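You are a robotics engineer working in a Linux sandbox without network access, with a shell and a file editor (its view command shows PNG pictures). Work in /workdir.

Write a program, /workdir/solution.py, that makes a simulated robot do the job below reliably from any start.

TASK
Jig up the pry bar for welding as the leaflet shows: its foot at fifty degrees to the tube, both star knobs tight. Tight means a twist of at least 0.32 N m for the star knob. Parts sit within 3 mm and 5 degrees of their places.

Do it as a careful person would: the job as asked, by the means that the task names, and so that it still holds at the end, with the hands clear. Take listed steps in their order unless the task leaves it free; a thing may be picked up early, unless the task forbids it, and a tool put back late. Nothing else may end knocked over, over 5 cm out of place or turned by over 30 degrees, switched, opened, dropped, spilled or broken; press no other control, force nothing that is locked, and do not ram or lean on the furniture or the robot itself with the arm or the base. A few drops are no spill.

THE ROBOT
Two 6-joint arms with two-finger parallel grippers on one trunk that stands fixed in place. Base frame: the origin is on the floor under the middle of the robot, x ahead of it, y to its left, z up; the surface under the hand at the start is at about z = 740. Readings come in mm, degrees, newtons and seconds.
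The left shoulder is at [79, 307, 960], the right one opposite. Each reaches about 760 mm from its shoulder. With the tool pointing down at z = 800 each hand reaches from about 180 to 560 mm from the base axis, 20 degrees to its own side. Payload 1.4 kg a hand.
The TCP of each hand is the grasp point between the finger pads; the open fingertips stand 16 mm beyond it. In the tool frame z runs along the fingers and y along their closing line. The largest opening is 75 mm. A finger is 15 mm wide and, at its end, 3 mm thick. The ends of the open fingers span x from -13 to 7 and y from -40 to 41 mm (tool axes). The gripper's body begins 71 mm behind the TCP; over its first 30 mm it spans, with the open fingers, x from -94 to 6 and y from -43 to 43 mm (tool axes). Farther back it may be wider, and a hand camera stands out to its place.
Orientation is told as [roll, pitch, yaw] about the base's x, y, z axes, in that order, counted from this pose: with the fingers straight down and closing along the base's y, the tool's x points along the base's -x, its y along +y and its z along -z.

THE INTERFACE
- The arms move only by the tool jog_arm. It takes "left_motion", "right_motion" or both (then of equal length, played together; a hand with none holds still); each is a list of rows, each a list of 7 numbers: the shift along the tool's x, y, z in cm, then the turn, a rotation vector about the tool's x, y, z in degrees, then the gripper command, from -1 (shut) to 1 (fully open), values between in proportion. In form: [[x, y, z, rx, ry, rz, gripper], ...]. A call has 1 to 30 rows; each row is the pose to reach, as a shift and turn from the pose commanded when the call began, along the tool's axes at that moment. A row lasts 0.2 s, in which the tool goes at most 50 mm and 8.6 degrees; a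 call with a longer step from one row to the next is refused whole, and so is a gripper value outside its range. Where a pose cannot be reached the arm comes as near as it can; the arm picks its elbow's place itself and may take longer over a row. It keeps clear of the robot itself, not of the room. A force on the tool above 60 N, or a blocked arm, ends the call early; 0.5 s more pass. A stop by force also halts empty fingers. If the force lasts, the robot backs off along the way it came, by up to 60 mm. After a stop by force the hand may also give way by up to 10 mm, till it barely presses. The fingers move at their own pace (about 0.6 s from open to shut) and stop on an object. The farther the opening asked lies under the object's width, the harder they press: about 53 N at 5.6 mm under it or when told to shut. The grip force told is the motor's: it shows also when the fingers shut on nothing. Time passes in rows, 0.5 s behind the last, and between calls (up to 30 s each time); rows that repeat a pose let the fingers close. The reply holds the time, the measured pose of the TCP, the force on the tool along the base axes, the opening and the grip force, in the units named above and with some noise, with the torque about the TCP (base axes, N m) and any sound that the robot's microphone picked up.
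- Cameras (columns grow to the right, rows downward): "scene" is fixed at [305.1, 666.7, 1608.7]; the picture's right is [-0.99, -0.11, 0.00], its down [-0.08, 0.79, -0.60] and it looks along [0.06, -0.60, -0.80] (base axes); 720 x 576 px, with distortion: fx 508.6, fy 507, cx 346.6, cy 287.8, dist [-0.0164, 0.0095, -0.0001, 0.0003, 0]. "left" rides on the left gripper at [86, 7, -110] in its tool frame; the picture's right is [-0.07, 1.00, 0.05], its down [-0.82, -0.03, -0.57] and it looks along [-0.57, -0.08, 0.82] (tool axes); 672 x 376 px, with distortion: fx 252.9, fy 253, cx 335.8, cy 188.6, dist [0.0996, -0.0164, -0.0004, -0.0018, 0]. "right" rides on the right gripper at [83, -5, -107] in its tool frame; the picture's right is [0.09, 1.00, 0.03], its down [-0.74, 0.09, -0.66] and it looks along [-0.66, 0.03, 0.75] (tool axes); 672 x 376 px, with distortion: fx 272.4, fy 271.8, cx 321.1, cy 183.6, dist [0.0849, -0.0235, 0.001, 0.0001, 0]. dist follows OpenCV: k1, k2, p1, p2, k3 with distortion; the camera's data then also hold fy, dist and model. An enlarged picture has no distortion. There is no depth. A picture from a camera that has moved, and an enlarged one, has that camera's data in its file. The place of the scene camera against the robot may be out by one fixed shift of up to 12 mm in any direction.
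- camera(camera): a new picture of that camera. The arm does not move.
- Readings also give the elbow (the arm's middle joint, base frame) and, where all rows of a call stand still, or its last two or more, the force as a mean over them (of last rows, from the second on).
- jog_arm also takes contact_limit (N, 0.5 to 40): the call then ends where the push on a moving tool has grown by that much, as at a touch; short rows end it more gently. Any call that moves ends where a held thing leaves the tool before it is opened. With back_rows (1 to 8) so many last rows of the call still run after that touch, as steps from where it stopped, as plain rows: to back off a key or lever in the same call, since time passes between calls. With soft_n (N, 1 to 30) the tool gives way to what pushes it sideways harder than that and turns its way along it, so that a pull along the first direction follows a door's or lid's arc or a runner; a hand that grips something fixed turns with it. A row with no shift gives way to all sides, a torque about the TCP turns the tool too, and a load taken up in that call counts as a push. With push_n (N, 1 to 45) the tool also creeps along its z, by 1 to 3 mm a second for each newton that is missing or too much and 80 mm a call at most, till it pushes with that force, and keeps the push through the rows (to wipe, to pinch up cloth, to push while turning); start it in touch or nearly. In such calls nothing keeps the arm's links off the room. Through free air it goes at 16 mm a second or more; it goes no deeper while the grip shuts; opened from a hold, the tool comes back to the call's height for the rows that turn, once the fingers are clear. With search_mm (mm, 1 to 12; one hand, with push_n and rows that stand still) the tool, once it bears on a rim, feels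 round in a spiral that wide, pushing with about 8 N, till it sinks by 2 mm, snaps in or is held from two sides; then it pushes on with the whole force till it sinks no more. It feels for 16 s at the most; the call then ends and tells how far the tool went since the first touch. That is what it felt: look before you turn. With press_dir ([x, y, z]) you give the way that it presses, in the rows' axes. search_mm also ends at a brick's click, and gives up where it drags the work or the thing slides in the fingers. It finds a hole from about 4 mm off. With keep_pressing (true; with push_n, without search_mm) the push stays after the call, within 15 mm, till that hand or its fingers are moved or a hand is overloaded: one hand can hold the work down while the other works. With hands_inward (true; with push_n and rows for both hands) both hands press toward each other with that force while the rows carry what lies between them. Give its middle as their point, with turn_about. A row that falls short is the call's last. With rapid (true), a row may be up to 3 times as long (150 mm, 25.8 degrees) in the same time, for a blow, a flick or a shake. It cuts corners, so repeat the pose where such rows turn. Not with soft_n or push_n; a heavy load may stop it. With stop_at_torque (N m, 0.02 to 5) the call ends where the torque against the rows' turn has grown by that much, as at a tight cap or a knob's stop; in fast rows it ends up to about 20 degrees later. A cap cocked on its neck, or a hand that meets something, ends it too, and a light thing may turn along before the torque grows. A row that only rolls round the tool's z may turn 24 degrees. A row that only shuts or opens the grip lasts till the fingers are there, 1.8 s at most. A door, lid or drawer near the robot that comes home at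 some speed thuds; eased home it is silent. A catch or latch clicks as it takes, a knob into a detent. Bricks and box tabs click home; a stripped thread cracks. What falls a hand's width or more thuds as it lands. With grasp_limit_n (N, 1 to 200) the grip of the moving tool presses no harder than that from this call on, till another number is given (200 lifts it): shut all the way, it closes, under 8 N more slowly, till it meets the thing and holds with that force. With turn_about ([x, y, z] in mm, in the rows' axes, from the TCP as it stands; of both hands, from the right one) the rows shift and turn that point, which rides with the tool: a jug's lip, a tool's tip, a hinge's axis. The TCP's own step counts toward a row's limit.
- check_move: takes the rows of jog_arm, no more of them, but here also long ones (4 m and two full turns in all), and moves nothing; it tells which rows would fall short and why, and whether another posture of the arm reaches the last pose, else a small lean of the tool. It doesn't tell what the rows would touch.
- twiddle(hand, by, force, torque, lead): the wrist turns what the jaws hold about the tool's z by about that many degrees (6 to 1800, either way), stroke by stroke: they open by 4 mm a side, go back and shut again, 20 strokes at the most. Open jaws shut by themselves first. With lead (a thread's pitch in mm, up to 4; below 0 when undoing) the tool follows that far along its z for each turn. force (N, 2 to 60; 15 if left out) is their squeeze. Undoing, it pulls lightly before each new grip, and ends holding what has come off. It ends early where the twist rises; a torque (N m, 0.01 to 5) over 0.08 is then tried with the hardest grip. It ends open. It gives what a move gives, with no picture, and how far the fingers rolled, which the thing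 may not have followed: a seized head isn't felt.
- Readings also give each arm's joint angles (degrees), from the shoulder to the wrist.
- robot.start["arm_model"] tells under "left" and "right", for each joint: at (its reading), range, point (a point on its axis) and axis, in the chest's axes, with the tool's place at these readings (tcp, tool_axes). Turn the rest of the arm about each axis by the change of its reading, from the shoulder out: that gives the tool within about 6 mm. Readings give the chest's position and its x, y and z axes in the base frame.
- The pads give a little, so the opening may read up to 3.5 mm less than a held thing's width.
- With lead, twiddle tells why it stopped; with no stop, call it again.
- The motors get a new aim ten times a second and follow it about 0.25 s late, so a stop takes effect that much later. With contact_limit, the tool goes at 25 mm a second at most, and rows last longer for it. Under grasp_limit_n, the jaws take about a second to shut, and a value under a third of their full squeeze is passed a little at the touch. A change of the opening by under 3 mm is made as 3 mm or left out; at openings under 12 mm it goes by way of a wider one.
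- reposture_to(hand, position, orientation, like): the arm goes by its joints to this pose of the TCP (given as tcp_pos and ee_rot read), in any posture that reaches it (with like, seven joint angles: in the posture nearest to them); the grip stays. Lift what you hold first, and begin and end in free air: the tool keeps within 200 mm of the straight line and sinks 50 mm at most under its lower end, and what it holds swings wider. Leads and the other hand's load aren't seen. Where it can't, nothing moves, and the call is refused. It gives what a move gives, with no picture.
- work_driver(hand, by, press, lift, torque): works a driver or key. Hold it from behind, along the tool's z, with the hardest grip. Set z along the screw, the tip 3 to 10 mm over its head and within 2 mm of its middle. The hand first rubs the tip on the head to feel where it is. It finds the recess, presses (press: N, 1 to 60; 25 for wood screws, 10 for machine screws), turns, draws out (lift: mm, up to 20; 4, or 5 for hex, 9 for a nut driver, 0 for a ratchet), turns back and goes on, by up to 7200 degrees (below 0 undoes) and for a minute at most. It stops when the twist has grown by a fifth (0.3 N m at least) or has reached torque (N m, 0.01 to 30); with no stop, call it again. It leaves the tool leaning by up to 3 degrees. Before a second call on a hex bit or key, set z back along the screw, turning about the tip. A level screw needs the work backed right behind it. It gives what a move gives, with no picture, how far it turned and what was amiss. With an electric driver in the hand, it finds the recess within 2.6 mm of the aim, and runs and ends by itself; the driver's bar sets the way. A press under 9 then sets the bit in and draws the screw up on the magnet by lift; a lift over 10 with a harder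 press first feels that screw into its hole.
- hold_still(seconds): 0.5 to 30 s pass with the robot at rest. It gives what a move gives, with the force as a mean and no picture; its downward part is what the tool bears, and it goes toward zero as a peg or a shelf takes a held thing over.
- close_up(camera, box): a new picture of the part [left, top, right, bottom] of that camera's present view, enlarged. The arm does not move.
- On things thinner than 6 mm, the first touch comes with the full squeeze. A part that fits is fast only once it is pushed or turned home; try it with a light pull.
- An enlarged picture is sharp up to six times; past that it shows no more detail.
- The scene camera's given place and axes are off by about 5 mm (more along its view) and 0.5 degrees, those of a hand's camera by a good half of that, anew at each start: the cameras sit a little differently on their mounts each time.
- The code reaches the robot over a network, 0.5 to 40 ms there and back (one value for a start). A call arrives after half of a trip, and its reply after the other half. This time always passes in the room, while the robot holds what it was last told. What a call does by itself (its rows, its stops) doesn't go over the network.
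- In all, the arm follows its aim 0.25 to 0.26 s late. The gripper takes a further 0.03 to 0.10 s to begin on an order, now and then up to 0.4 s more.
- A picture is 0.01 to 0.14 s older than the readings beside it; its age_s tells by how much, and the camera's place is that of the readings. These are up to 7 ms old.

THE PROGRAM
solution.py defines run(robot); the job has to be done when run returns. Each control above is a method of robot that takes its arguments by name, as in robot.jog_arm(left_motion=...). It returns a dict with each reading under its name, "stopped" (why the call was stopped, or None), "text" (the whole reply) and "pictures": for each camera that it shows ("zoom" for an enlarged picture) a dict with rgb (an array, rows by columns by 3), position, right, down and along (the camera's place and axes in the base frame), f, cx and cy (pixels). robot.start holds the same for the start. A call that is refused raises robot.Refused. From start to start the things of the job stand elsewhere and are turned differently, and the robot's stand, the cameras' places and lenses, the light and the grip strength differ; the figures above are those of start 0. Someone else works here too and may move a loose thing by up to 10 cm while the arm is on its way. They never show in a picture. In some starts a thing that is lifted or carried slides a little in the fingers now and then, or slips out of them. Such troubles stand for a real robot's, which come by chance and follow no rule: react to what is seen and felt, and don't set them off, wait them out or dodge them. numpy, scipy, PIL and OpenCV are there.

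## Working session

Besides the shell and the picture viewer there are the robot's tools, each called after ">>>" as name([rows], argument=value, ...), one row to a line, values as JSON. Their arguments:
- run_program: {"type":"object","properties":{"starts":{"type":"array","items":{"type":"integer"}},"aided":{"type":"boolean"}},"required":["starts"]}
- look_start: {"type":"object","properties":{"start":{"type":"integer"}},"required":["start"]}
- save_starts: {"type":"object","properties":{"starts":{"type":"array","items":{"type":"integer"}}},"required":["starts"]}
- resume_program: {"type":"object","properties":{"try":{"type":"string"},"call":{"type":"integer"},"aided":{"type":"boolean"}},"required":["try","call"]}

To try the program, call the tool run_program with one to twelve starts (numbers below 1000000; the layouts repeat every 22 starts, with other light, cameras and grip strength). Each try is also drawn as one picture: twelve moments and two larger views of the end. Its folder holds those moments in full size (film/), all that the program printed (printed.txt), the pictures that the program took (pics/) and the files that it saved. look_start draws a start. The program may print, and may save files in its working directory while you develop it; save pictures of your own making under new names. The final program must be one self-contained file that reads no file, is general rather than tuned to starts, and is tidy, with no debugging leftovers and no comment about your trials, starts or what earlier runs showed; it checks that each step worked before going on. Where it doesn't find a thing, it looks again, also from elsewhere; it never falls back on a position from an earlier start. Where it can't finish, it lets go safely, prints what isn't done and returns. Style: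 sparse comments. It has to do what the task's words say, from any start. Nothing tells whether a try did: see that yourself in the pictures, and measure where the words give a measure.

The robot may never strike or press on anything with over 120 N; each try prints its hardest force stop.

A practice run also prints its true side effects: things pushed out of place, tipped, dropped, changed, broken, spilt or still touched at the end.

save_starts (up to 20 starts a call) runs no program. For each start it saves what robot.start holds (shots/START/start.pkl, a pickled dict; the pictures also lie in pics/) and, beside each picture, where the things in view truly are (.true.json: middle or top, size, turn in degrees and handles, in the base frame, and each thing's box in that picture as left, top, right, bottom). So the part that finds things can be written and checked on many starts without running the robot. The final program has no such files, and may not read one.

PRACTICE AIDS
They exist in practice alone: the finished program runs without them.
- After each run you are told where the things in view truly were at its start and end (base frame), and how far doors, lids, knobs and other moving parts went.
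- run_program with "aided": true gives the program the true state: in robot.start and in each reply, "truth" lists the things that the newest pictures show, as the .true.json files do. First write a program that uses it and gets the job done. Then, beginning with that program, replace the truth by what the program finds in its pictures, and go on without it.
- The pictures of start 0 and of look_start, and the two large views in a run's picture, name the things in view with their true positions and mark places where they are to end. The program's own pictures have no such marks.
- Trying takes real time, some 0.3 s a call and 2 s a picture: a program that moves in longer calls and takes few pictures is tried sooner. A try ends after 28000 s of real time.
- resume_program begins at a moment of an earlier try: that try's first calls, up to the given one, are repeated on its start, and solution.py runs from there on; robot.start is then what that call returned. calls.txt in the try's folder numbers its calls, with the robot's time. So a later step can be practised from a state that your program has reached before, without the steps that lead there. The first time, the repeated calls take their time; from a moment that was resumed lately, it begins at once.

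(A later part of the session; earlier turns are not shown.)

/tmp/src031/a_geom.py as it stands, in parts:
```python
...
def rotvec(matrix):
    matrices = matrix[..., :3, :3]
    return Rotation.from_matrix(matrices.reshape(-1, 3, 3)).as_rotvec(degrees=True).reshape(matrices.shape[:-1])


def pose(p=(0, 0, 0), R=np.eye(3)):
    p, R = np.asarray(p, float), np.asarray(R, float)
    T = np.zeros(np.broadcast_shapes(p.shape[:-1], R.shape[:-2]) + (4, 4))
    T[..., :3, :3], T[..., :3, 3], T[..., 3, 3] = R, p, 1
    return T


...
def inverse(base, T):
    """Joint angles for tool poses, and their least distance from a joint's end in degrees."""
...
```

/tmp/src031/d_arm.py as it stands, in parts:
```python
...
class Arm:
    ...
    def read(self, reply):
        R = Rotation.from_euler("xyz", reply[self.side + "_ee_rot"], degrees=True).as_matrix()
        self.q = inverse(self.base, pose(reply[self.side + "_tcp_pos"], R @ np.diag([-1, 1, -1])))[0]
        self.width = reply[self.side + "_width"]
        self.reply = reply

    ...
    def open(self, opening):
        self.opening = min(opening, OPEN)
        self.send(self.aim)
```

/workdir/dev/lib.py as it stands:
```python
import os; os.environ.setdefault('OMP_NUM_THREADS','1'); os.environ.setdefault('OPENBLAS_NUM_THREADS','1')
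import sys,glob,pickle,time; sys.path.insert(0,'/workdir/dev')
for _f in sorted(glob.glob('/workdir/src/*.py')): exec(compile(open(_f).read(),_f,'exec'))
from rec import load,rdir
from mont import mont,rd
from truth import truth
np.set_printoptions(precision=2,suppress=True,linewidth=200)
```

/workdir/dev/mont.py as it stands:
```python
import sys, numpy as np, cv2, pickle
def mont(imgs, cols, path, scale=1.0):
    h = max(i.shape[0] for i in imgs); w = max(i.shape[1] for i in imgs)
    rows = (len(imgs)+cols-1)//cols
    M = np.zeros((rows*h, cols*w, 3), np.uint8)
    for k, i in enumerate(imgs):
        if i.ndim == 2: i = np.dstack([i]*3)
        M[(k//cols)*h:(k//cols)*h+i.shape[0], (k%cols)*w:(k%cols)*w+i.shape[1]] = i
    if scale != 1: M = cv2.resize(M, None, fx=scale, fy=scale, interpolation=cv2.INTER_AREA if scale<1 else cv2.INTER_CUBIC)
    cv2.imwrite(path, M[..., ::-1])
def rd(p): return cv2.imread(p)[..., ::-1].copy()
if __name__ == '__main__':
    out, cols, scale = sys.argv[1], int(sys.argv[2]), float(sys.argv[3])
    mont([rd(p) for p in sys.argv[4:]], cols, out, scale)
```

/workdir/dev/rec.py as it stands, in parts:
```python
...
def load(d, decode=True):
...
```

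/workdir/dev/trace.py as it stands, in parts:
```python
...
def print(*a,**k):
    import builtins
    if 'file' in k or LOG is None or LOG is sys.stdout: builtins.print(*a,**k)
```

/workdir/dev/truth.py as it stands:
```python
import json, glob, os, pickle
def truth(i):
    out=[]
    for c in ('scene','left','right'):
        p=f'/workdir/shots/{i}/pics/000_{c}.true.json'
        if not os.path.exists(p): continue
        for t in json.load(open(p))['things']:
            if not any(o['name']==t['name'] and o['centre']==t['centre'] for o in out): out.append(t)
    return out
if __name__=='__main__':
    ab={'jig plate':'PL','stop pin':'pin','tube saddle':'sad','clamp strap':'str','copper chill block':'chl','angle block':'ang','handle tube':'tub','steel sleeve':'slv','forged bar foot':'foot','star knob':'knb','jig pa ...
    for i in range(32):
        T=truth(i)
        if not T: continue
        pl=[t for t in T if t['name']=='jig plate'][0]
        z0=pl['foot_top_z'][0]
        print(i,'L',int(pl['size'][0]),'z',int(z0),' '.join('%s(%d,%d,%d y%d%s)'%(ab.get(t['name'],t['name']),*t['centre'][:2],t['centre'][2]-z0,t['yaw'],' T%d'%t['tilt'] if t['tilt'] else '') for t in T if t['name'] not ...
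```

```bash
cd /workdir/dev; cat > /tmp/q1.py <<'E'
exec(open('/workdir/dev/lib.py').read())
L=load('/workdir/runs/032_start55',False)
base=np.array([60,300,960.])
def P(r,s='left'):
    R=Rotation.from_euler('xyz',r[s+'_ee_rot'],degrees=True).as_matrix(); return pose(r[s+'_tcp_pos'],R@np.diag([-1,1,-1]))
base[2]=round(L[0][2]['chest position'][2])
cmd=P(L[0][2])
for i,(n,k,r) in enumerate(L):
    if n=='jog_arm' and 'left_motion' in k:
        m=np.array(k['left_motion'][-1]); cmd=cmd@pose(m[:3]*10,rot(m[3:6]))
        t=[l for l in r['text'].split('\n') if 'reach' in l or 'stopped' in l]
        if 560<i<665 or i>720: print(i,(P(r)[:3,3]-cmd[:3,3]).round(1),inverse(base,cmd)[0].round(1),(inverse(base,P(r))[0]-inverse(base,cmd)[0]).round(1),t)
E
python3 /tmp/q1.py | cut -c1-520 | awk 'NR>12 && (NR<36 || /reach/ || NR%6==0)'
```

```text
584 [-2.3  0.4 -5.5] [-18.   46.9  66.7  55.3   1.5  10.9] [-0.1  0.2  0.8 -0.6 -0.1  0.1] []
586 [-2.3  0.1 -5. ] [-17.5  44.3  71.1  53.5   1.5  11.6] [-0.1  0.6  0.1  0.1 -0.2 -0.4] []
587 [-2.2 -0.1 -5.2] [-17.4  44.3  71.1  53.5   1.5  11.6] [-0.1  0.5  0.3 -0.2 -0.3 -0.5] []
588 [-2.1  0.5 -3.4] [-17.6  46.   68.9  55.    1.2  11.5] [ 0.1 -0.5  1.6 -1.2  0.2 -0.2] []
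589 [-0.8 -1.6 -2. ] [-17.8  47.6  67.   56.3   0.8  11.5] [-0.1  0.   0.4 -0.5  0.3 -0.1] []
590 [-1.5 -1.3 -0.5] [-17.9  48.9  65.6  57.3   0.5  11.5] [-0.  -0.1  0.2 -0.   0.5 -0.2] []
591 [-4.4 -0.3 -0. ] [-18.   50.3  64.1  58.4   0.2  11.4] [-0.2 -0.1  0.2  0.7  0.  -0.2] []
592 [-5.7  0.7  2.6] [-18.1  51.8  62.3  59.5  -0.   11.4] [-0.  -0.9  1.1  0.5  0.3 -0.1] []
593 [-5.9  0.5  2.7] [-18.1  51.8  62.3  59.5  -0.   11.4] [-0.2 -0.6  0.6  0.9  0.  -0. ] []
594 [-5.8  1.   2.7] [-18.1  51.8  62.3  59.5  -0.   11.4] [-0.1 -0.4  0.3  1.3 -0.1  0. ] []
595 [ 0.5 -1.1 -6.5] [-18.1  50.5  55.2  67.9  -0.   11.4] [-0.1  0.5  0.6 -1.  -0.   0.1] []
599 [12.1 -4.2 -7.5] [-18.7  69.1  22.3  90.3  -0.3  10.3] [-0.  -2.5  6.  -7.  -0.   0.3] []
603 [ 10.   -7.4 -10.4] [-17.6  68.8  22.3  92.8  -0.4  10.5] [-0.5 -4.1  9.7 -9.2  0.1 -0.1] ['left hand out of reach, approached as far as the arm can: row 3 (row 3: joint 4 at its end (1 is at the shoulder); short by 4.0 mm and 1.0 degrees)']
604 [ 10.   -7.4 -10.6] [-17.6  68.8  22.3  92.8  -0.4  10.5] [-0.5 -4.1  9.8 -9.3  0.1 -0.1] []
606 [ 9.  -7.4 -9.6] [-17.6  73.2  13.8  97.5  -0.4  10.7] [ -0.4  -8.   17.1 -13.6   0.2  -0.2] ['left hand out of reach, approached as far as the arm can: row 2 (row 2: joint 4 at its end (1 is at the shoulder); short by 3.0 mm and 1.0 degrees)']
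607 [ 9.  -7.4 -9.6] [-17.6  73.2  13.8  97.5  -0.4  10.7] [ -0.4  -8.   17.1 -13.6   0.2  -0.2] []
609 [ 13.4  -8.6 -10. ] [-17.5  73.4  13.8  97.3  -0.5  10.8] [ -0.4  -6.9  14.3 -13.8   0.1  -0.3] []
611 [ 13.3  -8.9 -12.6] [-17.3  73.1  13.8  97.6  -0.5  11. ] [ -0.4  -6.3  13.9 -13.6   0.2  -0.4] []
613 [ 11.2  -8.8 -16.2] [-17.2  72.8  13.8  97.8  -0.5  11.1] [ -0.5  -6.6  15.3 -14.3   0.2  -0.5] ['left hand out of reach, approached as far as the arm can: row 2 (row 2: joint 4 at its end (1 is at the shoulder); short by 3.0 mm and 0.0 degrees)']
614 [ 11.2  -8.8 -16.2] [-17.2  72.8  13.8  97.8  -0.5  11.1] [ -0.5  -6.6  15.3 -14.3   0.2  -0.5] []
616 [  7.9  -7.6 -15.3] [-17.1  72.6  13.8  98.1  -0.5  11.2] [ -0.5  -7.   15.5 -14.3   0.2  -0.7] []
617 [  1.9  -6.7 -14.9] [-17.1  73.1  13.8  98.2  -0.5  11.2] [ -0.6  -8.4  18.4 -14.7   0.2  -0.7] []
618 [  4.5  -6.2 -12.8] [-17.2  73.7  13.8  98.2  -0.6  11.3] [ -0.5  -8.4  17.9 -14.7   0.2  -0.4] []
619 [  8.6  -5.9 -12.5] [-17.2  74.2  13.8  98.2  -0.6  11.4] [ -0.3  -7.9  16.8 -14.7   0.2  -0.1] []
627 [-2.8 -5.6 -9.9] [-17.1  66.8  28.8  88.   -0.6  11.3] [ -0.5  -7.   15.2 -10.8   0.5  -0.5] []
633 [ 10.4  -7.3 -12.2] [-18.4  78.   13.8  98.1  -2.6  10.4] [ -0.5  -7.7  16.4 -14.2  -0.   -0.1] []
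637 [  9.9  -6.5 -10.9] [-18.6  79.3  13.8  98.2  -3.   10.2] [ -0.5  -9.3  19.2 -15.6  -0.3   0.1] ["left hand out of reach, approached as far as the arm can: row 1 (row 1: the arm can't take that pose from this posture; short by 0.0 mm and 4.0 degrees)"]
642 [  2.   -5.2 -10.2] [-18.7  79.3  13.8  98.1  -3.   10.1] [ -0.7 -15.8  31.4 -22.9  -0.3   0.1] []
648 [ 2.3 -5.1 -8.9] [-18.9  79.5  13.8  97.9  -2.9   9.9] [ -0.6 -14.1  27.7 -20.8  -0.2   0.3] []
654 [ 1.5 -3.7 -8.6] [-19.1  79.7  13.8  97.8  -2.9   9.7] [ -0.5 -14.1  27.7 -20.5  -0.3   0.4] []
660 [ 11.7  -9.  -10.6] [-18.8  71.8  29.   90.4  -2.9  10. ] [ -0.8 -12.1  23.4 -20.9  -0.5   0. ] ["left hand out of reach, approached as far as the arm can: row 1 (row 1: the arm can't take that pose from this posture; short by 0.0 mm and 4.0 degrees)"]
728 [-30.1   5.1  -4.4] [-20.    9.9 134.2 -38.8  43.6  67.3] [ -0.7   0.3  12.  -21.    0.1   1.2] []
736 [-29.3   4.9  -3.5] [-22.   13.  131.9 -39.6  42.1  66.2] [ -1.    0.3  11.8 -20.5  -0.5   1.5] []
747 [-35.9   5.2  11.4] [-27.5  54.9  80.8 -66.9  64.8 -11. ] [ -1.3  -5.4  11.4 -11.4   0.7   4.3] []
755 [-39.1   8.4   8. ] [-29.2  57.   77.  -63.4  62.1  -9.7] [ -1.   -5.7  12.1 -11.1   2.6   4.1] []
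761 [-43.1  17.3 -69.9] [ 44.7   1.2  64.3  98.6 -13.   22.7] [ 17.8 -14.2  30.1 -21.1  14.7  14.7] []
772 [-29.5   4.4   2.2] [-20.5  29.4 113.1 -40.5  60.9  40.2] [ -0.8  -2.4  11.3 -17.1  -0.    1.6] []
780 [-27.7   6.9   4.9] [-23.   31.2 111.1 -40.5  58.9  39.1] [ -0.6  -2.8  11.3 -16.5  -0.2   2.2] []
```

```bash
cd /workdir/dev; cat > /tmp/q1.py <<'E'
exec(open('/workdir/dev/lib.py').read())
L=load('/workdir/runs/032_start55',False)
base=np.array([60,300,960.])
def P(r,s='left'):
    R=Rotation.from_euler('xyz',r[s+'_ee_rot'],degrees=True).as_matrix(); return pose(r[s+'_tcp_pos'],R@np.diag([-1,1,-1]))
base[2]=round(L[0][2]['chest position'][2])
cmd=P(L[0][2])
for i,(n,k,r) in enumerate(L):
    if n=='jog_arm' and 'left_motion' in k:
        m=np.array(k['left_motion'][-1]); cmd=cmd@pose(m[:3]*10,rot(m[3:6]))
        t=[l[-40:] for l in r['text'].split('\n') if 'reach' in l or 'stopped' in l]
        if 594<i<665 and (t or i%3==0) or i>720 and i%3==0: print(i,(P(r)[:3,3]-cmd[:3,3]).round(1),rotvec(P(r)@inv(cmd)).round(1),inverse(base,P(r))[0].round(1),t)
        if t: cmd=P(r)
print(L[603][2]['text'])
E
python3 /tmp/q1.py | cut -c1-220
```

```text
603 [ 10.   -7.4 -10.4] [-1.2 -3.4 -0.4] [-18.1  64.7  32.1  83.6  -0.3  10.4] ['ulder); short by 4.0 mm and 1.0 degrees)']
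606 [-0.9  0.1  0.6] [-0.3 -0.9  0.2] [-18.   65.1  30.9  83.9  -0.3  10.5] ['ulder); short by 3.0 mm and 1.0 degrees)']
609 [ 4.3 -1.3 -0.8] [-0.5 -1.7  0.1] [-17.9  66.5  28.1  83.5  -0.4  10.5] []
613 [ 2.5 -1.6 -6.8] [-0.3 -1.   0.2] [-17.7  66.2  29.1  83.5  -0.3  10.6] ['ulder); short by 3.0 mm and 0.0 degrees)']
618 [-7.2  2.8  3.5] [ 0.2  0.4 -0.1] [-17.6  65.3  31.7  83.6  -0.4  11. ] []
621 [-6.9  2.6  0.8] [ 0.3  0.6 -0.5] [-17.7  66.8  31.   83.7  -0.5  11.4] []
624 [-13.7   4.5   4.6] [ 0.9  2.8 -0.5] [-17.8  63.4  37.2  82.4  -0.4  10.8] []
627 [-15.5   3.7   6.7] [ 0.6  2.9 -0.1] [-17.7  59.8  44.   77.1  -0.1  10.8] []
630 [-5.   5.   8.9] [-0.1  0.4 -0.3] [-18.   69.1  28.6  83.7  -1.3  10.9] []
633 [-4.4  2.8  5. ] [ 0.1  0.  -0.4] [-18.8  70.3  30.2  83.9  -2.6  10.3] []
636 [-6.8  4.   7.4] [ 0.3  0.1 -0.6] [-19.1  70.   32.8  83.   -3.2  10.3] []
637 [-5.9  4.   6.7] [ 0.3 -0.1 -0.6] [-19.1  70.   33.   82.6  -3.3  10.3] ['osture; short by 0.0 mm and 4.0 degrees)']
642 [-7.9  1.3  0.6] [-0.5 -1.5 -0.1] [-19.3  63.5  45.2  75.3  -3.3  10.2] []
645 [-7.7  1.8  0.9] [-0.6 -1.5 -0.2] [-19.4  65.3  41.7  77.   -3.2  10.2] []
648 [-7.6  1.4  1.5] [-0.6 -1.5 -0.3] [-19.5  65.5  41.4  77.1  -3.2  10.2] []
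651 [-8.5  1.9  1.9] [-0.5 -1.3 -0.3] [-19.6  65.5  41.5  77.3  -3.2  10.1] []
654 [-8.5  2.9  1.7] [-0.4 -1.2 -0.3] [-19.6  65.6  41.5  77.3  -3.2  10.1] []
657 [-8.1  2.   3. ] [-0.5 -1.4 -0.3] [-19.8  65.5  41.3  77.3  -3.2   9.9] []
660 [ 1.7 -2.6  1.1] [-1.1 -3.8 -0.3] [-19.6  59.7  52.5  69.5  -3.4  10. ] ['osture; short by 0.0 mm and 4.0 degrees)']
723 [-16.6   6.5   2.6] [0.2 0.4 0.3] [-13.1   1.3 153.5 -55.6  51.2  70.5] []
726 [-16.8   5.6   2.5] [ 0.2  0.2 -0.3] [-20.8   9.4 147.5 -59.4  43.9  68.8] []
729 [-15.4   6.2   3.3] [ 0.2  0.2 -0.1] [-20.9  10.3 146.3 -59.8  43.7  68.5] []
735 [-15.2   6.5   3.7] [ 0.3 -0.2  0.2] [-23.2  13.2 143.7 -59.6  41.3  67.9] []
738 [-15.7   6.1   3.3] [ 0.1  0.2 -0. ] [-23.2  13.3 143.6 -60.   41.7  67.8] []
744 [-14.6   7.2   4.5] [0.1 0.1 0.5] [-23.9  48.8  97.1 -87.   68.8 -11.8] []
747 [-16.3   6.8   4.9] [ 0.   0.1 -0.3] [-28.8  49.5  92.3 -78.3  65.5  -6.7] []
750 [-15.1   5.8   3. ] [ 0.1 -0.2  0.1] [-28.6  50.7  91.3 -76.9  65.3  -6.4] []
756 [-18.9  10.5  -0.3] [ 1.   0.6 -1.8] [-30.2  51.4  88.9 -74.7  64.7  -5.7] []
759 [-18.7  11.   -0.3] [ 1.   0.9 -1.7] [-30.2  51.4  89.  -74.6  64.7  -5.6] []
765 [-16.2   7.1   3.2] [0.2 0.6 0.3] [-14.6  21.6 129.8 -55.3  67.5  43.8] []
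771 [-16.4   6.7   3. ] [ 0.3  0.5 -0.2] [-21.5  26.9 124.  -55.5  61.   42.3] []
777 [-17.2  10.1   3.6] [ 0.1  0.2 -0.8] [-23.4  28.3 122.2 -56.6  59.5  41.4] []
780 [-14.7   9.8   5.2] [-0.2 -0.4  0.3] [-23.6  28.4 122.4 -57.1  58.7  41.3] []
783 [-16.    7.1   4.5] [ 0.2 -0.1 -0.3] [ 62.6 -13.4  94.8  77.6   1.7  38. ] []
time: 625.1
left_tcp_pos: [504.0, 164.1, 863.6]
left_ee_rot: [0.2, 0.4, -28.5]
left_force: [12.5, -4.8, -7.5]
left_ft_torque: [-0.07, -0.35, 0.06]
left_width: 22.9
left_gripper_force: 55.8
left_joint angles: [18.1, 64.8, 0.0, 31.9, 83.7, 90.3, -10.4]
left_elbow: [306.1, 220.1, 1072.1]
left hand out of reach, approached as far as the arm can: row 3 (row 3: joint 4 at its end (1 is at the shoulder); short by 4.0 mm and 1.0 degrees)
right_tcp_pos: [231.6, -327.9, 1114.4]
right_ee_rot: [17.7, -28.2, -50.1]
right_force: [0.9, -0.3, 1.4]
right_ft_torque: [0.0, -0.05, 0.05]
right_width: 49.8
right_gripper_force: 0.1
right_joint angles: [-16.5, -33.1, 0.0, 98.8, 81.5, 89.8, 29.2]
right_elbow: [-59.0, -264.9, 1181.0]
left joints allow a turn about the tool's z of: [110.0, -130.0]
chest position: [0.2, -0.0, 960.1]
chest axes: [[1.0, 0.0, -0.0001], [0.0, 1.0, 0.0], [0.0001, 0.0, 1.0]]
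```

```bash
cd /workdir; awk '$1>=545' runs/032_start58/log.txt | grep -v ' jig ' | cut -c1-165 | sed 's/  */ /g'
```

```text
 553 640 see tube l 0.77 [0.8 0.7] d [-1.8 -0.1 0.4] [-0.8 0.3 0.2] sc 9.3 S E[-0.2 -0.8 1. ] t1/0
 558 642 see tube l 0.81 [0.8 0.8] d [ 0. 0.2 -0.2] [-1.8 0.1 0.6] sc 2.0 S E[-0.1 -1. 1.2] t3/0
 558 642 misfit tube 0.5 mm 2.7 deg [-0.2 -0.5 0.2] E[-0.1 -1. 1.2] t3/0
 559 642 pick sleeve left cost 1.9 lean 0 [583. 358. 769.] [-0. -0. 36.] [ 0. 0. -1.]
 563 648 TROUBLE the sleeve is not where it was
 584 692 LOOKED [583. 358. 769.] 109 missing []
 585 692 pick sleeve left cost 2.8 lean 0 [559. 422. 770.] [-0. -0. 36.] [ 0. 0. -1.]
 589 699 see sleeve l 0.69 [0.7 0.7] d [ 0.1 0.2 -0.1] [-0. -1.2 5.5] sc 3.1 L E[ 0. -0.7 0.4] t1/0
 592 700 see sleeve l 0.72 [0.7 0.8] d [0.3 0.2 1.6] [-0.7 -0.7 1.9] sc 1.6 L E[ 0.4 -0.7 -1.2] t2/0
 599 706 TROUBLE something keeps the fingers from the sleeve
 600 706 pick sleeve left cost 2.8 lean 28 [559. 422. 768.] [ 6. -0. 38.] [-0.5 0. -0.9]
 604 711 see sleeve l 0.74 [0.8 0.7] d [-0.1 -0.8 0.6] [ 0.9 0.7 -1.2] sc 13.7 L E[-0. 0. -1.8] t1/0
 607 712 see sleeve l 0.72 [0.8 0.7] d [0.1 0.1 0.9] [ 0.3 -0. 0.2] sc 12.0 L E[ 0.4 0.3 -2.5] t1/0
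 613 717 grasped 17.5 of 19.1 [-0.2 -1.4 -0.4]
 616 718 see sleeve l 0.73 [0.7 0.8] d [-1.3 -0.5 -0.4] [ 2.5 -0. -3. ] sc 9.1 L E[-1. -0. -3.1] t1/0
 616 718 seat sleeve left lean 30
 621 731 see sleeve l 0.75 [0.8 0.7] d [ 4.8 0.5 -5. ] [-3.6 0.6 5.1] sc 7.6 S E[ 0.2 -0.7 2.6] t1/1
 625 733 see sleeve l 0.76 [0.8 0.7] d [-0.5 0. 0.8] [ 0.1 -0. 0.1] sc 5.7 S E[-0.2 -1. 0.7] t0/0
 625 733 aimed [ 0.1 -0. 26.1] [-0.1 0.1 -0.5] E[-0.2 -1. 0.7] t0/0
 635 748 lowered 23.6/1.4 20.0/1.2 16.5/1.2 13.0/1.2 8.5/0.2 5.8/1.0 3.4/2.1 2.5/4.5 3.0/5.0 2.9/4.9 [3.6 1.4 2.9] [-5.0, 7.1, 2.5]
 640 750 see sleeve l 0.74 [0.8 0.8] d [-3.1 0.4 -1.3] [ 3.9 -7.5 1.9] sc 16.1 S E[ 0.1 -1.9 2.9] t7/0
 640 750 MISFIT sleeve 2.4 mm 7.4 deg [0.1 0.2 2.4] E[ 0.1 -1.9 2.9] t7/0
 652 771 see sleeve l 0.77 [0.8 0.5 0.9 0.9] d [ 0.3 -0.6 3.1] [ 6.3 -1.5 1.6] sc 1.3 S E[-0.1 -0.5 0.1] t1/0
 652 771 misfit sleeve 1.7 mm 1.3 deg [-0.2 1.6 -0.5] E[-0.1 -0.5 0.1] t1/0
 653 771 pick foot left cost 1.8 lean 0 [490. 336. 775.] [ 29. -11. 25.] [ 0. 0. -1.]
 657 777 see foot l 0.83 [0.9 0.8] d [ 0.4 -1. 1.7] [-0.1 -0.2 0. ] sc 7.3 L E[ 0.1 1.6 -0.8] t0/0
 660 779 see foot l 0.83 [0.9 0.8] d [-1. 0.2 0.3] [-0.6 -0.3 0. ] sc 15.5 L E[-0.9 1.4 -1.1] t1/0
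 666 784 grasped 22.7 of 22.8 [-1. -0.8 -0.9]
 669 786 see foot l 0.82 [0.8 0.9] d [ 0.9 -0.2 -3.3] [0.3 1. 0. ] sc 4.1 L E[ 1.5 -0.4 2.8] t0/1
 669 786 hand over from left
 672 792 see foot l 0.88 [0.9 0.9] d [-0.5 0.2 1.3] [-0.5 -1.2 0. ] sc 2.2 L E[-0.6 1.5 -1.6] t89/89
 676 800 see foot r 0.82 [0.8 0.9] d [-0.9 1.2 1.7] [ 0.7 0. -0.6] sc 7.1 L E[0.5 0.4 0.2] t88/89
 683 804 see foot r 0.79 [0.7 0.9] d [ 1.9 -0.5 4.7] [-4.5 1.6 -0.1] sc 19.7 L E[-0.7 -1.6 -1.1] t93/89
 690 810 TROUBLE something keeps the fingers from the foot
 690 810 hand over from left
 693 813 see foot l 0.77 [0.7 0.8] d [ 12.4 -0.8 -15.4] [ 7.3 10.7 -0.3] sc 21.3 L E[14.4 3.2 4.5] t93/86
 693 813 TROUBLE the foot has turned in the fingers
 693 813 hand over from left
 696 817 see foot l 0.73 [0.8 0.6] d [-13.2 0.4 6.9] [-7. -0.3 0.7] sc 1.1 L E[ 2.5 1.2 -1.3] t75/75
 700 825 see foot r 0.73 [0.6 0.8] d [ 1.9 -0.6 -2.7] [ 0.7 -0.5 0.6] sc 4.1 L E[ 5.8 0.9 -1.1] t75/75
 703 827 see foot r 0.73 [0.7 0.7] d [ 1. -0.9 2. ] [ 0.2 -0.2 0.2] sc 3.7 L E[ 4.7 -0.2 0.7] t75/75
 706 830 grasped 20.9 of 22.3 [ 0.5 0.2 -0.7]
 710 832 see foot r 0.64 [0.4 0.8] d [ 13.7 -2.7 -11.5] [2.3 0.5 1.8] sc 31.0 L E[26.9 18.9 14.6] t75/75
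 710 832 hand over from right
 713 835 TROUBLE the foot is not where it was
 715 835 see foot r 0.67 [0.3 0.9] d [-22.5 0.3 18. ] [-0.2 -0. 0.2] sc 17.2 L E[ 0.2 14.6 2. ] t82/82
 720 845 see foot l 0.85 [0.8 0.9] d [ 2.5 -13.7 -0.2] [0.1 0. 0.3] sc 4.9 L E[-0. 0.8 0.5] t82/82
 720 845 TROUBLE the foot lies otherwise than it seemed
 720 845 PUT ASIDE
 731 868 lowered 14.0/-7.5 10.3/-7.8 6.9/-7.9 3.0/-8.3 0.1/-7.7 -0.0/-4.4 -0.5/-1.5 -0.7/1.9 [-1.9 -1.1 7. ] [-2.5, 2.0, 6.6]
 733 871 CRASH DEV LIMIT
 733 871 END cpu 136 mem 297 9 0
```

```bash
cd /workdir; awk '$1>=500 && $1<=682' runs/032_start59/log.txt | grep -v ' jig ' | cut -c1-165 | sed 's/  */ /g'
```

```text
 501 572 aimed [-0.3 0.3 14.3] [-0.1 0.5 0. ] E[1.5 0.3 1.6] t0/1
 506 577 lowered 12.0/-4.5 10.9/-2.1 4.8/-5.0 3.0/-3.3 1.1/-2.8 [ 0.4 -0.4 0.9] [-7.0, -3.3, 0.3]
 511 579 see block r 0.82 [0.8 0.8] d [1.1 0.3 0.9] [-0.2 0.3 0.2] sc 4.3 S E[-0.2 0.7 0.3] t0/0
 511 579 misfit block 0.4 mm 0.3 deg [ 0.2 0.1 -0.3] E[-0.2 0.7 0.3] t0/0
 512 579 pick tube left cost 0.9 lean 14 [552. 428. 771.] [-65. -0. 14.] [ 0.3 0. -1. ]
 517 588 see tube l 0.82 [0.9 0.8] d [-0.1 1.3 -0.2] [ 2.8 -0.3 -1. ] sc 1.2 L E[ 0.9 0.5 -0.1] t2/0
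 520 589 see tube l 0.81 [0.9 0.8] d [-0.2 -0.1 -0.6] [-0.1 0.2 0.2] sc 1.2 L E[0.8 0.4 0.5] t1/0
 526 595 grasped 41.2 of 40.9 [2.6 0.9 1.3]
 529 596 see tube l 0.81 [0.8 0.8] d [-0.3 0.6 -1.2] [-2.7 0.3 0.6] sc 4.0 L E[ 0.4 -0.2 2.4] t2/2
 529 596 hand over from left
 532 601 see tube l 0.85 [0.9 0.9] d [-0.3 0.4 0.1] [ 2.2 -0.3 -0.6] sc 4.9 L E[-0.3 -0.7 2.4] t85/85
 536 607 see tube r 0.85 [0.9 0.9] d [0.4 1.5 0.6] [ 0.1 -0.3 -0.1] sc 7.0 L E[ 0. -0.5 0.8] t85/86
 539 609 see tube r 0.84 [0.8 0.9] d [-0.3 0.3 0.6] [-0.1 0. -0. ] sc 7.1 L E[ 0.7 -0.2 0.6] t85/86
 542 612 grasped 41.2 of 40.9 [ 0.6 -0.1 -0.7]
 546 614 TROUBLE the tube is not where it was
 548 614 TROUBLE the tube is not where it was
 548 614 PUT ASIDE
 558 634 lowered 17.0/-3.0 12.8/-3.8 8.7/-4.2 4.6/-5.0 1.4/-4.5 1.1/-1.7 1.8/1.5 [ 0.6 -2.2 -2.8] [-0.3, -1.1, 6.3]
 584 677 LOOKED [ 306. -338. 769.] 177 missing []
 585 677 pick tube left cost 3.9 lean 45 [ 306. -337. 765.] [-73. -0. 1.] [0.7 0. 0.7]
 589 686 see tube l 0.77 [0.7 0.8] d [-3.2 1.7 -0.2] [-1. 0.4 1.5] sc 55.9 L E[-1.9 -1.5 -0.3] t178/180
 596 691 see tube l 0.73 [0.7 0.8] d [ 0.8 -1.7 0.3] [ 0.3 0.2 -0.3] sc 6.8 L E[-2. 0.2 -1.1] t178/180
 603 697 TROUBLE something keeps the fingers from the tube
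 604 697 pick tube left cost 4.7 lean 44 [ 307. -339. 767.] [-73. -0. 1.] [0.7 0. 0.7]
 608 700 see tube l 0.78 [0.7 0.8] d [-1. 2.2 -0.8] [-0.4 -0.2 0.3] sc 52.7 L E[-1.6 -1.9 0.2] t178/180
 612 702 see tube l 0.77 [0.8 0.8] d [-0.6 -3.7 -0.2] [ 2.4 -0.2 -2.1] sc 5.7 L E[-2.8 1.6 0.7] t179/180
 616 705 grasped 41.2 of 40.9 [ 0.2 0.5 -1. ]
 620 707 see tube l 0.83 [0.8 0.9] d [ 0.8 0.5 -0.7] [-0.8 0.2 0.7] sc 6.4 L E[-2.1 -0.2 2. ] t178/178
 620 707 hand over from left
 623 713 see tube l 0.87 [0.8 0.9] d [2. 0.6 1.3] [ 0.8 -0.1 -1.1] sc 7.0 L E[ 0. -1. 1.3] t85/86
 627 718 see tube r 0.85 [0.8 0.9] d [ 0.5 -2.4 1.4] [ 0.2 -0.3 -0. ] sc 3.3 L E[ 1.3 -0.6 -1.1] t85/86
 630 719 see tube r 0.87 [0.8 0.9] d [ 0.7 0. -0.5] [ 0.1 -0. 0. ] sc 5.1 L E[ 1.4 0.2 -0.8] t85/86
 634 723 grasped 41.2 of 40.9 [ 0.3 -0.6 -0.6]
 638 726 see tube r 0.52 [0.2 0.6] d [13.3 -1.4 2.1] [ 0.3 4.3 -5.2] sc 1.9 L E[14.1 4.4 16.6] t84/83
 638 726 seat tube right lean 35
 643 736 TROUBLE the tube is not where it was
 645 736 see tube r 0.55 [0.1 0.8] d [-34.6 -5.6 -6.9] [ 3.4 -5.8 4.7] sc 28.3 S E[13. 6.2 14.1] t4/3
 649 738 see tube r 0.54 [0.2 0.7] d [ 1.8 -2.4 0.9] [-5.2 1.9 2.7] sc 9.7 S E[11.2 5.4 13.6] t5/2
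 660 746 aimed [ 2.3 -1.4 26.8] [-1.7 -1.1 0.4] E[10.7 6.2 13.9] t2/7
 666 756 BLOCKED 25.5/18.3 25.8/20.1 25.2/22.3 24.5/24.9 24.9/25.3 24.9/24.9 [12.9 -3.3 29.6] [-8.1, -3.3, 15.0]
 670 758 see tube r 0.55 [0.3 0.7] d [ 2.6 -0.7 1.7] [-0.6 4.2 1.1] sc 18.9 S E[ 9. 5.2 14.8] t6/7
 674 759 see tube r 0.54 [0.1 0.7] d [-1.7 0.9 2.7] [ 0.9 0.1 -0.3] sc 6.9 S E[ 9.5 4.5 13.7] t2/5
 682 765 NOJIG r 0.38 92 [ 2.6 -4.3 -2. ] [ 1.1 0.3 -0.4]
```

```bash
cd /workdir
python3 dev/mont.py /tmp/m.png 2 0.7 runs/032_start59/o/0539_tube.jpg runs/032_start59/o/0546_lost.jpg runs/032_start59/o/0630_tube.jpg runs/032_start59/o/0638_tube.jpg runs/032_start59/o/0649_tube.jpg runs/032_start58/o/0683_foot.jpg runs/032_start58/o/0693_foot.jpg runs/032_start58/o/0710_foot.jpg
```

```text
(no output)
```

View /tmp/m.png

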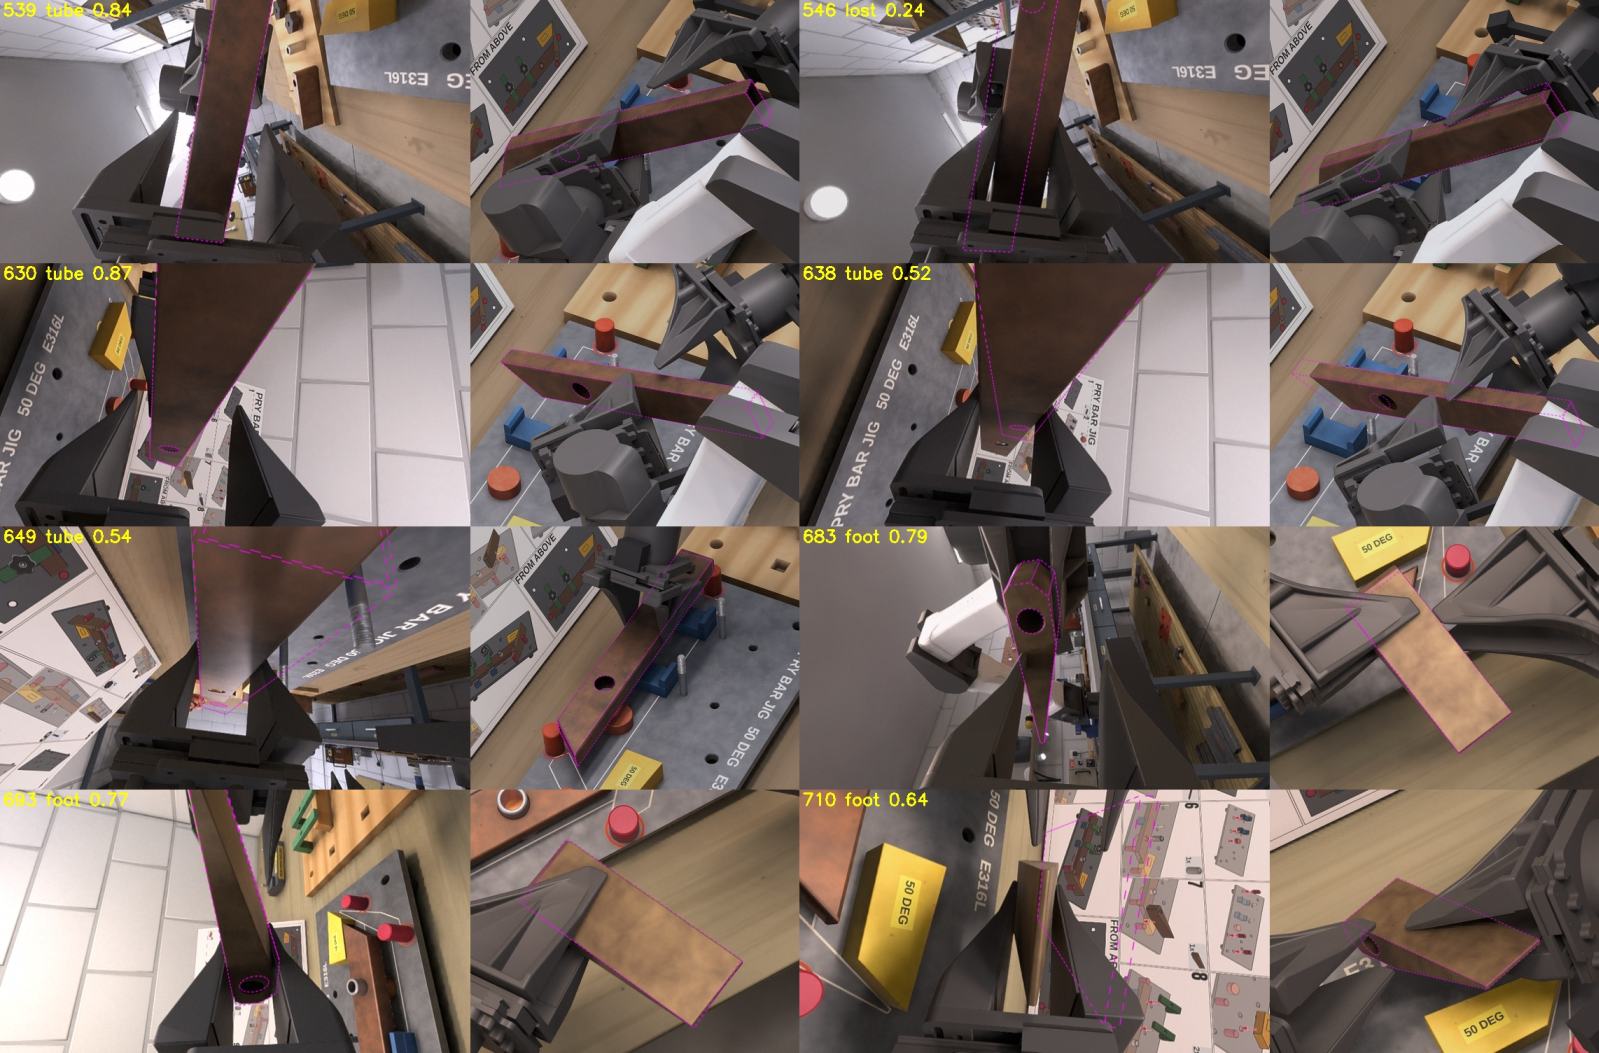

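```bash
cd /workdir/dev; cat > lag.py <<'E'
"""lag.py RUN_startX side from to: lag of an arm behind its commanded pose"""
exec(open('/workdir/dev/lib.py').read())
L=load('/workdir/runs/'+sys.argv[1],False); s=sys.argv[2]; rng=[tuple(map(int,a.split('-'))) for a in sys.argv[3:]]
base=np.array([60,300 if s=='left' else -300,round(L[0][2]['chest position'][2])])
def P(r):
    R=Rotation.from_euler('xyz',r[s+'_ee_rot'],degrees=True).as_matrix(); return pose(r[s+'_tcp_pos'],R@np.diag([-1,1,-1]))
cmd=P(L[0][2])
for i,(n,k,r) in enumerate(L):
    if n=='jog_arm' and isinstance(r,dict):
        own=s+'_motion' in k
        if own: m=np.array(k[s+'_motion'][-1]); cmd=cmd@pose(m[:3]*10,rot(m[3:6]))
        if any(a<=i<=b for a,b in rng): print(' '.join(str((i,'own' if own else 'oth',P(r)[:3,3].round(),'lag',(P(r)[:3,3]-cmd[:3,3]).round(1),'q',inverse(base,cmd)[0].round(),(inverse(base,P(r))[0]-inverse(base,cmd)[0]).round(1),r[s+'_force'],r[s+'_width'])).replace('array','').replace(',','').replace("'",'').replace('(','').replace(')','').split()))
        if own and r['stopped']: cmd=P(r)
E
python3 lag.py 032_start58 right 674-689 705-709;  python3 lag.py 032_start58 left 590-598; python3 lag.py 032_start59 right 541-545; python3 lag.py 032_start59 left 590-602;  python3 lag.py 032_start52 left 936-944; python3 lag.py 032_start52 right 936-944 | grep own;  grep -B5 '413 ' ../runs/032_start60/log.txt | cut -c1-150
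```

```text
674 own [390. -68. 937.] lag [-0.5 -1.4 -0.2] q [ 14. 28. 150. -87. -72. -79.] [-0.1 0.2 0.4 -1. 0.2 0.7] [-0.5 0.0 2.4] 44.5
677 own [390. -62. 941.] lag [-0.1 -2.3 -4.9] q [ 16. 29. 150. -92. -70. -79.] [-0.3 -1.9 0.4 5.4 -0. -1.6] [-0.5 -4.2 -7.4] 44.2
678 own [390. -60. 940.] lag [ 0.3 -2.2 -2.8] q [ 16. 30. 150. -93. -70. -78.] [-0.2 -2.3 0.6 5.8 0.4 -2.7] [-4.6 -10.5 2.6] 44.4
679 own [390. -60. 941.] lag [ 0.8 -2.4 -2.9] q [ 16. 30. 150. -93. -71. -78.] [-0.3 -2.6 0.4 6.7 0.3 -3. ] [-2.5 -7.2 -4.0] 44.4
680 own [390. -60. 941.] lag [ 0.9 -2.3 -2.7] q [ 16. 30. 150. -93. -71. -78.] [-0.3 -2.6 0.4 6.6 0.3 -2.6] [-1.3 -6.7 1.3] 44.2
681 own [390. -60. 941.] lag [ 1.1 -2.3 -2.5] q [ 16. 30. 150. -93. -71. -78.] [-0.3 -2.6 0.3 6.6 0.2 -2.7] [-1.2 -8.1 0.7] 44.2
684 own [398. -40. 944.] lag [ 5.4 -10.4 -12. ] q [ 21. 22. 147. -73. -64. -90.] [-1. -0.2 1.1 2.1 2.2 0.9] [-7.5 -31.1 -2.6] 44.2
685 own [399. -35. 945.] lag [ 10.3 -14.3 -18.3] q [ 22. 22. 146. -74. -65. -91.] [-1.3 -0.4 1.3 3.8 3.8 1.3] [-14.5 -37.7 0.4] 44.0
686 own [400. -36. 945.] lag [ 10.7 -14.6 -17.5] q [ 22. 22. 146. -74. -65. -91.] [-1.4 -0.2 1.3 2.9 3.9 1.6] [-12.2 -35.5 0.2] 44.1
687 own [400. -35. 946.] lag [ 11.1 -14.3 -18.6] q [ 22. 22. 146. -74. -65. -91.] [-1.3 -0. 1.2 3.2 3.9 1.6] [-9.9 -34.0 -5.5] 44.0
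688 own [401. -36. 945.] lag [ 11.9 -14.5 -19.4] q [ 22. 22. 146. -74. -65. -91.] [-1.4 0. 1.1 3.6 3.8 1.4] [-6.8 -31.4 -5.5] 44.0
689 own [401. -36. 945.] lag [ 12. -14.5 -19.5] q [ 22. 22. 146. -74. -65. -91.] [-1.4 0.1 1. 3.6 3.8 1.4] [-8.4 -32.8 -5.9] 44.0
705 own [547. -79. 858.] lag [-1.3 0.3 1.8] q [ 11. 46. 116. -46. -31. 108.] [ 0.1 -0.3 0.5 -0.6 0. -0.4] [-4.0 -0.9 2.8] 47.5
706 own [547. -79. 858.] lag [-1.1 0.3 1.5] q [ 11. 46. 116. -46. -31. 108.] [ 0.1 -0.3 0.4 -0.5 0.1 -0.3] [0.1 -1.1 1.7] 20.9
707 oth [547. -80. 854.] lag [-1.2 -0.8 -2.2] q [ 11. 46. 116. -46. -31. 108.] [ 0.1 -0.2 0.5 0.1 0.6 -0.3] [0.0 -0.3 0.7] 20.9
708 oth [543. -82. 840.] lag [ -5.4 -2.6 -16.1] q [ 11. 46. 116. -46. -31. 108.] [ 0.1 0.3 0.5 3.1 1. -0.5] [-5.8 -0.6 0.2] 20.9
590 own [566. 410. 799.] lag [-1.6 -1.6 1.4] q [ 17. 71. 33. 77. -1. -94.] [ 0. -0.9 1.5 -0.4 0.5 -0.4] [6.0 1.4 -0.3] 42.8
593 own [566. 411. 780.] lag [-1.7 -0.3 1.8] q [ 17. 75. 30. 77. -2. -92.] [ 0. -2. 3.5 -1.8 0. -0.3] [-4.0 0.1 0.8] 42.8
594 own [565. 410. 775.] lag [-0.4 0.3 1. ] q [ 17. 76. 29. 78. -2. -92.] [ 0.1 -1.7 3.2 -1.9 0.1 -0.3] [4.8 1.0 -0.7] 42.8
595 own [564. 410. 775.] lag [-0.6 0.2 0.8] q [ 17. 76. 29. 78. -2. -92.] [ 0.1 -1.9 3.6 -2.1 0.1 -0.3] [0.9 0.9 0.8] 42.8
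596 own [564. 410. 775.] lag [-0.6 0.2 0.8] q [ 17. 76. 29. 78. -2. -92.] [ 0.1 -1.9 3.6 -2.1 0.2 -0.3] [1.1 0.3 1.1] 42.8
597 own [564. 410. 775.] lag [-0.6 0.3 0.9] q [ 17. 76. 29. 78. -2. -92.] [ 0.1 -1.9 3.6 -2.1 0.2 -0.3] [1.0 0.3 0.8] 42.8
598 own [564. 410. 775.] lag [-0.6 0.3 0.9] q [ 17. 76. 29. 78. -2. -92.] [ 0.1 -1.9 3.6 -2.1 0.2 -0.3] [1.2 0.8 0.0] 42.8
541 own [481. 45. 960.] lag [0.1 1.9 6.1] q [ 35. 27. 125. -52. -29. -66.] [ 0.2 -0.6 -0.4 0.6 0. -1.2] [-1.5 -1.8 0.6] 64.7
542 own [481. 46. 959.] lag [-0.3 2.4 5.6] q [ 35. 27. 125. -52. -29. -66.] [ 0.3 -0.6 -0.4 0.7 0.1 -1.3] [-0.4 -0.7 1.9] 41.2
543 oth [480. 45. 956.] lag [-0.5 1.8 2.6] q [ 35. 27. 125. -52. -29. -66.] [ 0.3 -0.5 -0.4 1.4 0.2 -1. ] [-0.1 0.0 1.0] 41.2
544 oth [477. 43. 942.] lag [ -3.6 -0.5 -11.2] q [ 35. 27. 125. -52. -29. -66.] [ 0.3 -0.2 -0.1 3.5 0.3 -0.2] [-1.1 0.1 0.7] 41.2
590 own [ 303. -306. 794.] lag [ 1. -1.3 5.3] q [-66. 72. 44. 20. 11. 10.] [ 0.1 -0.5 0. -0.1 0.4 -0.2] [0.7 -2.3 1.6] 48.2
591 own [ 303. -310. 793.] lag [ 2.6 -6.3 9.5] q [-66. 72. 44. 21. 11. 10.] [ 0.2 -0.8 0.7 -2.2 0.7 -0.3] [1.5 -2.4 3.4] 48.2
592 own [ 303. -310. 793.] lag [ 2.6 -8.1 10.6] q [-66. 72. 44. 21. 11. 11.] [ 0.2 -0.5 -0.1 -2. 1. -0.4] [1.5 -2.4 3.1] 48.2
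593 own [ 303. -311. 794.] lag [ 2.8 -10.9 13.3] q [-66. 72. 44. 21. 10. 11.] [ 0.1 -1.1 1.2 -3.9 1. -0.3] [4.7 -10.4 2.1] 48.2
594 own [ 305. -310. 793.] lag [ 2. -8. 11.3] q [-66. 73. 43. 21. 10. 11.] [ 0.1 -0.6 0.1 -1.9 0.8 -0.2] [-1.6 3.8 5.4] 48.2
597 own [ 305. -331. 792.] lag [ 3.8 -13. 16.8] q [-66. 79. 31. 26. 11. 10.] [-0. -0.7 -0.2 -3.1 0.5 -0.1] [-3.8 8.7 5.5] 48.2
598 own [ 307. -334. 791.] lag [ 6.1 -22.9 26.7] q [-66. 80. 31. 27. 11. 10.] [ 0. -1.2 0.2 -6. 1.1 -0.6] [-2.6 5.3 8.2] 48.2
599 own [ 307. -334. 791.] lag [ 4.8 -22.8 27.7] q [-66. 80. 31. 27. 10. 10.] [ 0. -0.9 -0.7 -5.1 1.6 -0.8] [-3.5 6.6 9.4] 48.2
600 own [ 307. -336. 790.] lag [ 6.1 -28. 31.6] q [-67. 80. 32. 27. 10. 11.] [-0.1 -1. -0.6 -6.7 1.4 -0.9] [3.5 -5.4 8.9] 48.2
601 own [ 308. -336. 790.] lag [ 5.8 -27.8 31.4] q [-66. 80. 32. 27. 10. 11.] [-0.1 -1. -0.7 -6.5 1.4 -1. ] [-2.4 4.5 10.2] 48.2
602 own [ 308. -336. 790.] lag [ 5.8 -27.8 31.4] q [-66. 80. 32. 27. 10. 11.] [-0.1 -1. -0.7 -6.5 1.4 -1. ] [-1.9 4.7 10.3] 48.2
936 own [623. 256. 804.] lag [-0.4 1.5 0.4] q [-3. 54. 69. 24. 10. 16.] [ 0.1 0. -0.3 0.5 0.1 0.5] [-10.1 0.6 1.4] 50.4
939 own [633. 252. 788.] lag [1.1 2.7 1. ] q [-3. 58. 65. 24. 10. 15.] [ 0.1 0. -0.3 0.2 -0.4 0.4] [-10.6 -0.3 1.7] 50.4
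940 own [633. 250. 787.] lag [2.1 2.5 0.9] q [-3. 58. 66. 24. 11. 15.] [ 0.2 0.3 -0.9 0.5 -0.2 0.5] [2.3 0.3 -0.2] 50.4
941 own [631. 250. 785.] lag [ 1.4 2.4 -0.7] q [-3. 58. 66. 23. 10. 15.] [ 0.2 0.6 -1.1 0.8 -0.1 0.5] [4.8 0.7 -0.6] 50.4
942 own [630. 249. 784.] lag [-1.1 1.7 -3.9] q [-3. 58. 66. 23. 10. 15.] [ 0.1 0.5 -0.3 0.4 -0.2 0.3] [-4.2 0.6 -1.5] 50.4
943 own [634. 249. 790.] lag [ 1.6 1.3 -0.2] q [-3. 58. 66. 24. 10. 15.] [ 0. 0.4 -0.7 0.3 -0.3 0.1] [-4.8 -0.5 0.0] 50.4
944 own [635. 249. 791.] lag [ 1.7 1.3 -0.1] q [-3. 58. 66. 24. 10. 15.] [ 0. 0.4 -0.7 0.3 -0.3 0.1] [-4.5 1.3 -0.4] 50.4
 397  518     see pin r 0.69 [0.7 0.8] d [-0.9  0.9 -0.7] [ 0.1 -0.6  0.7] sc 4.2 S E[-0.7  0.4  0.7] t0/0
 397  518 misfit pin 0.2 mm 0.2 deg [-0.  -0.2 -0. ] E[-0.7  0.4  0.7] t0/0
 398  518  pick pin left cost 1.2 lean 30 [ 304. -251.  769.] [-2. -0. 20.] [ 0.5  0.  -0.9]
 403  530     see pin l 0.72 [0.8 0.7] d [ 1.1  1.6 -0.9] [ 0.2 -0.1  0.6] sc 4.0 L E[-1.9 -0.   0.7] t0/0
 406  532     see pin l 0.72 [0.8 0.7] d [0.3 0.8 0.4] [-0.3  0.8  0.3] sc 4.6 L E[-2.6  0.4  0.2] t1/0
 413  538 TROUBLE something keeps the fingers from the pin
```

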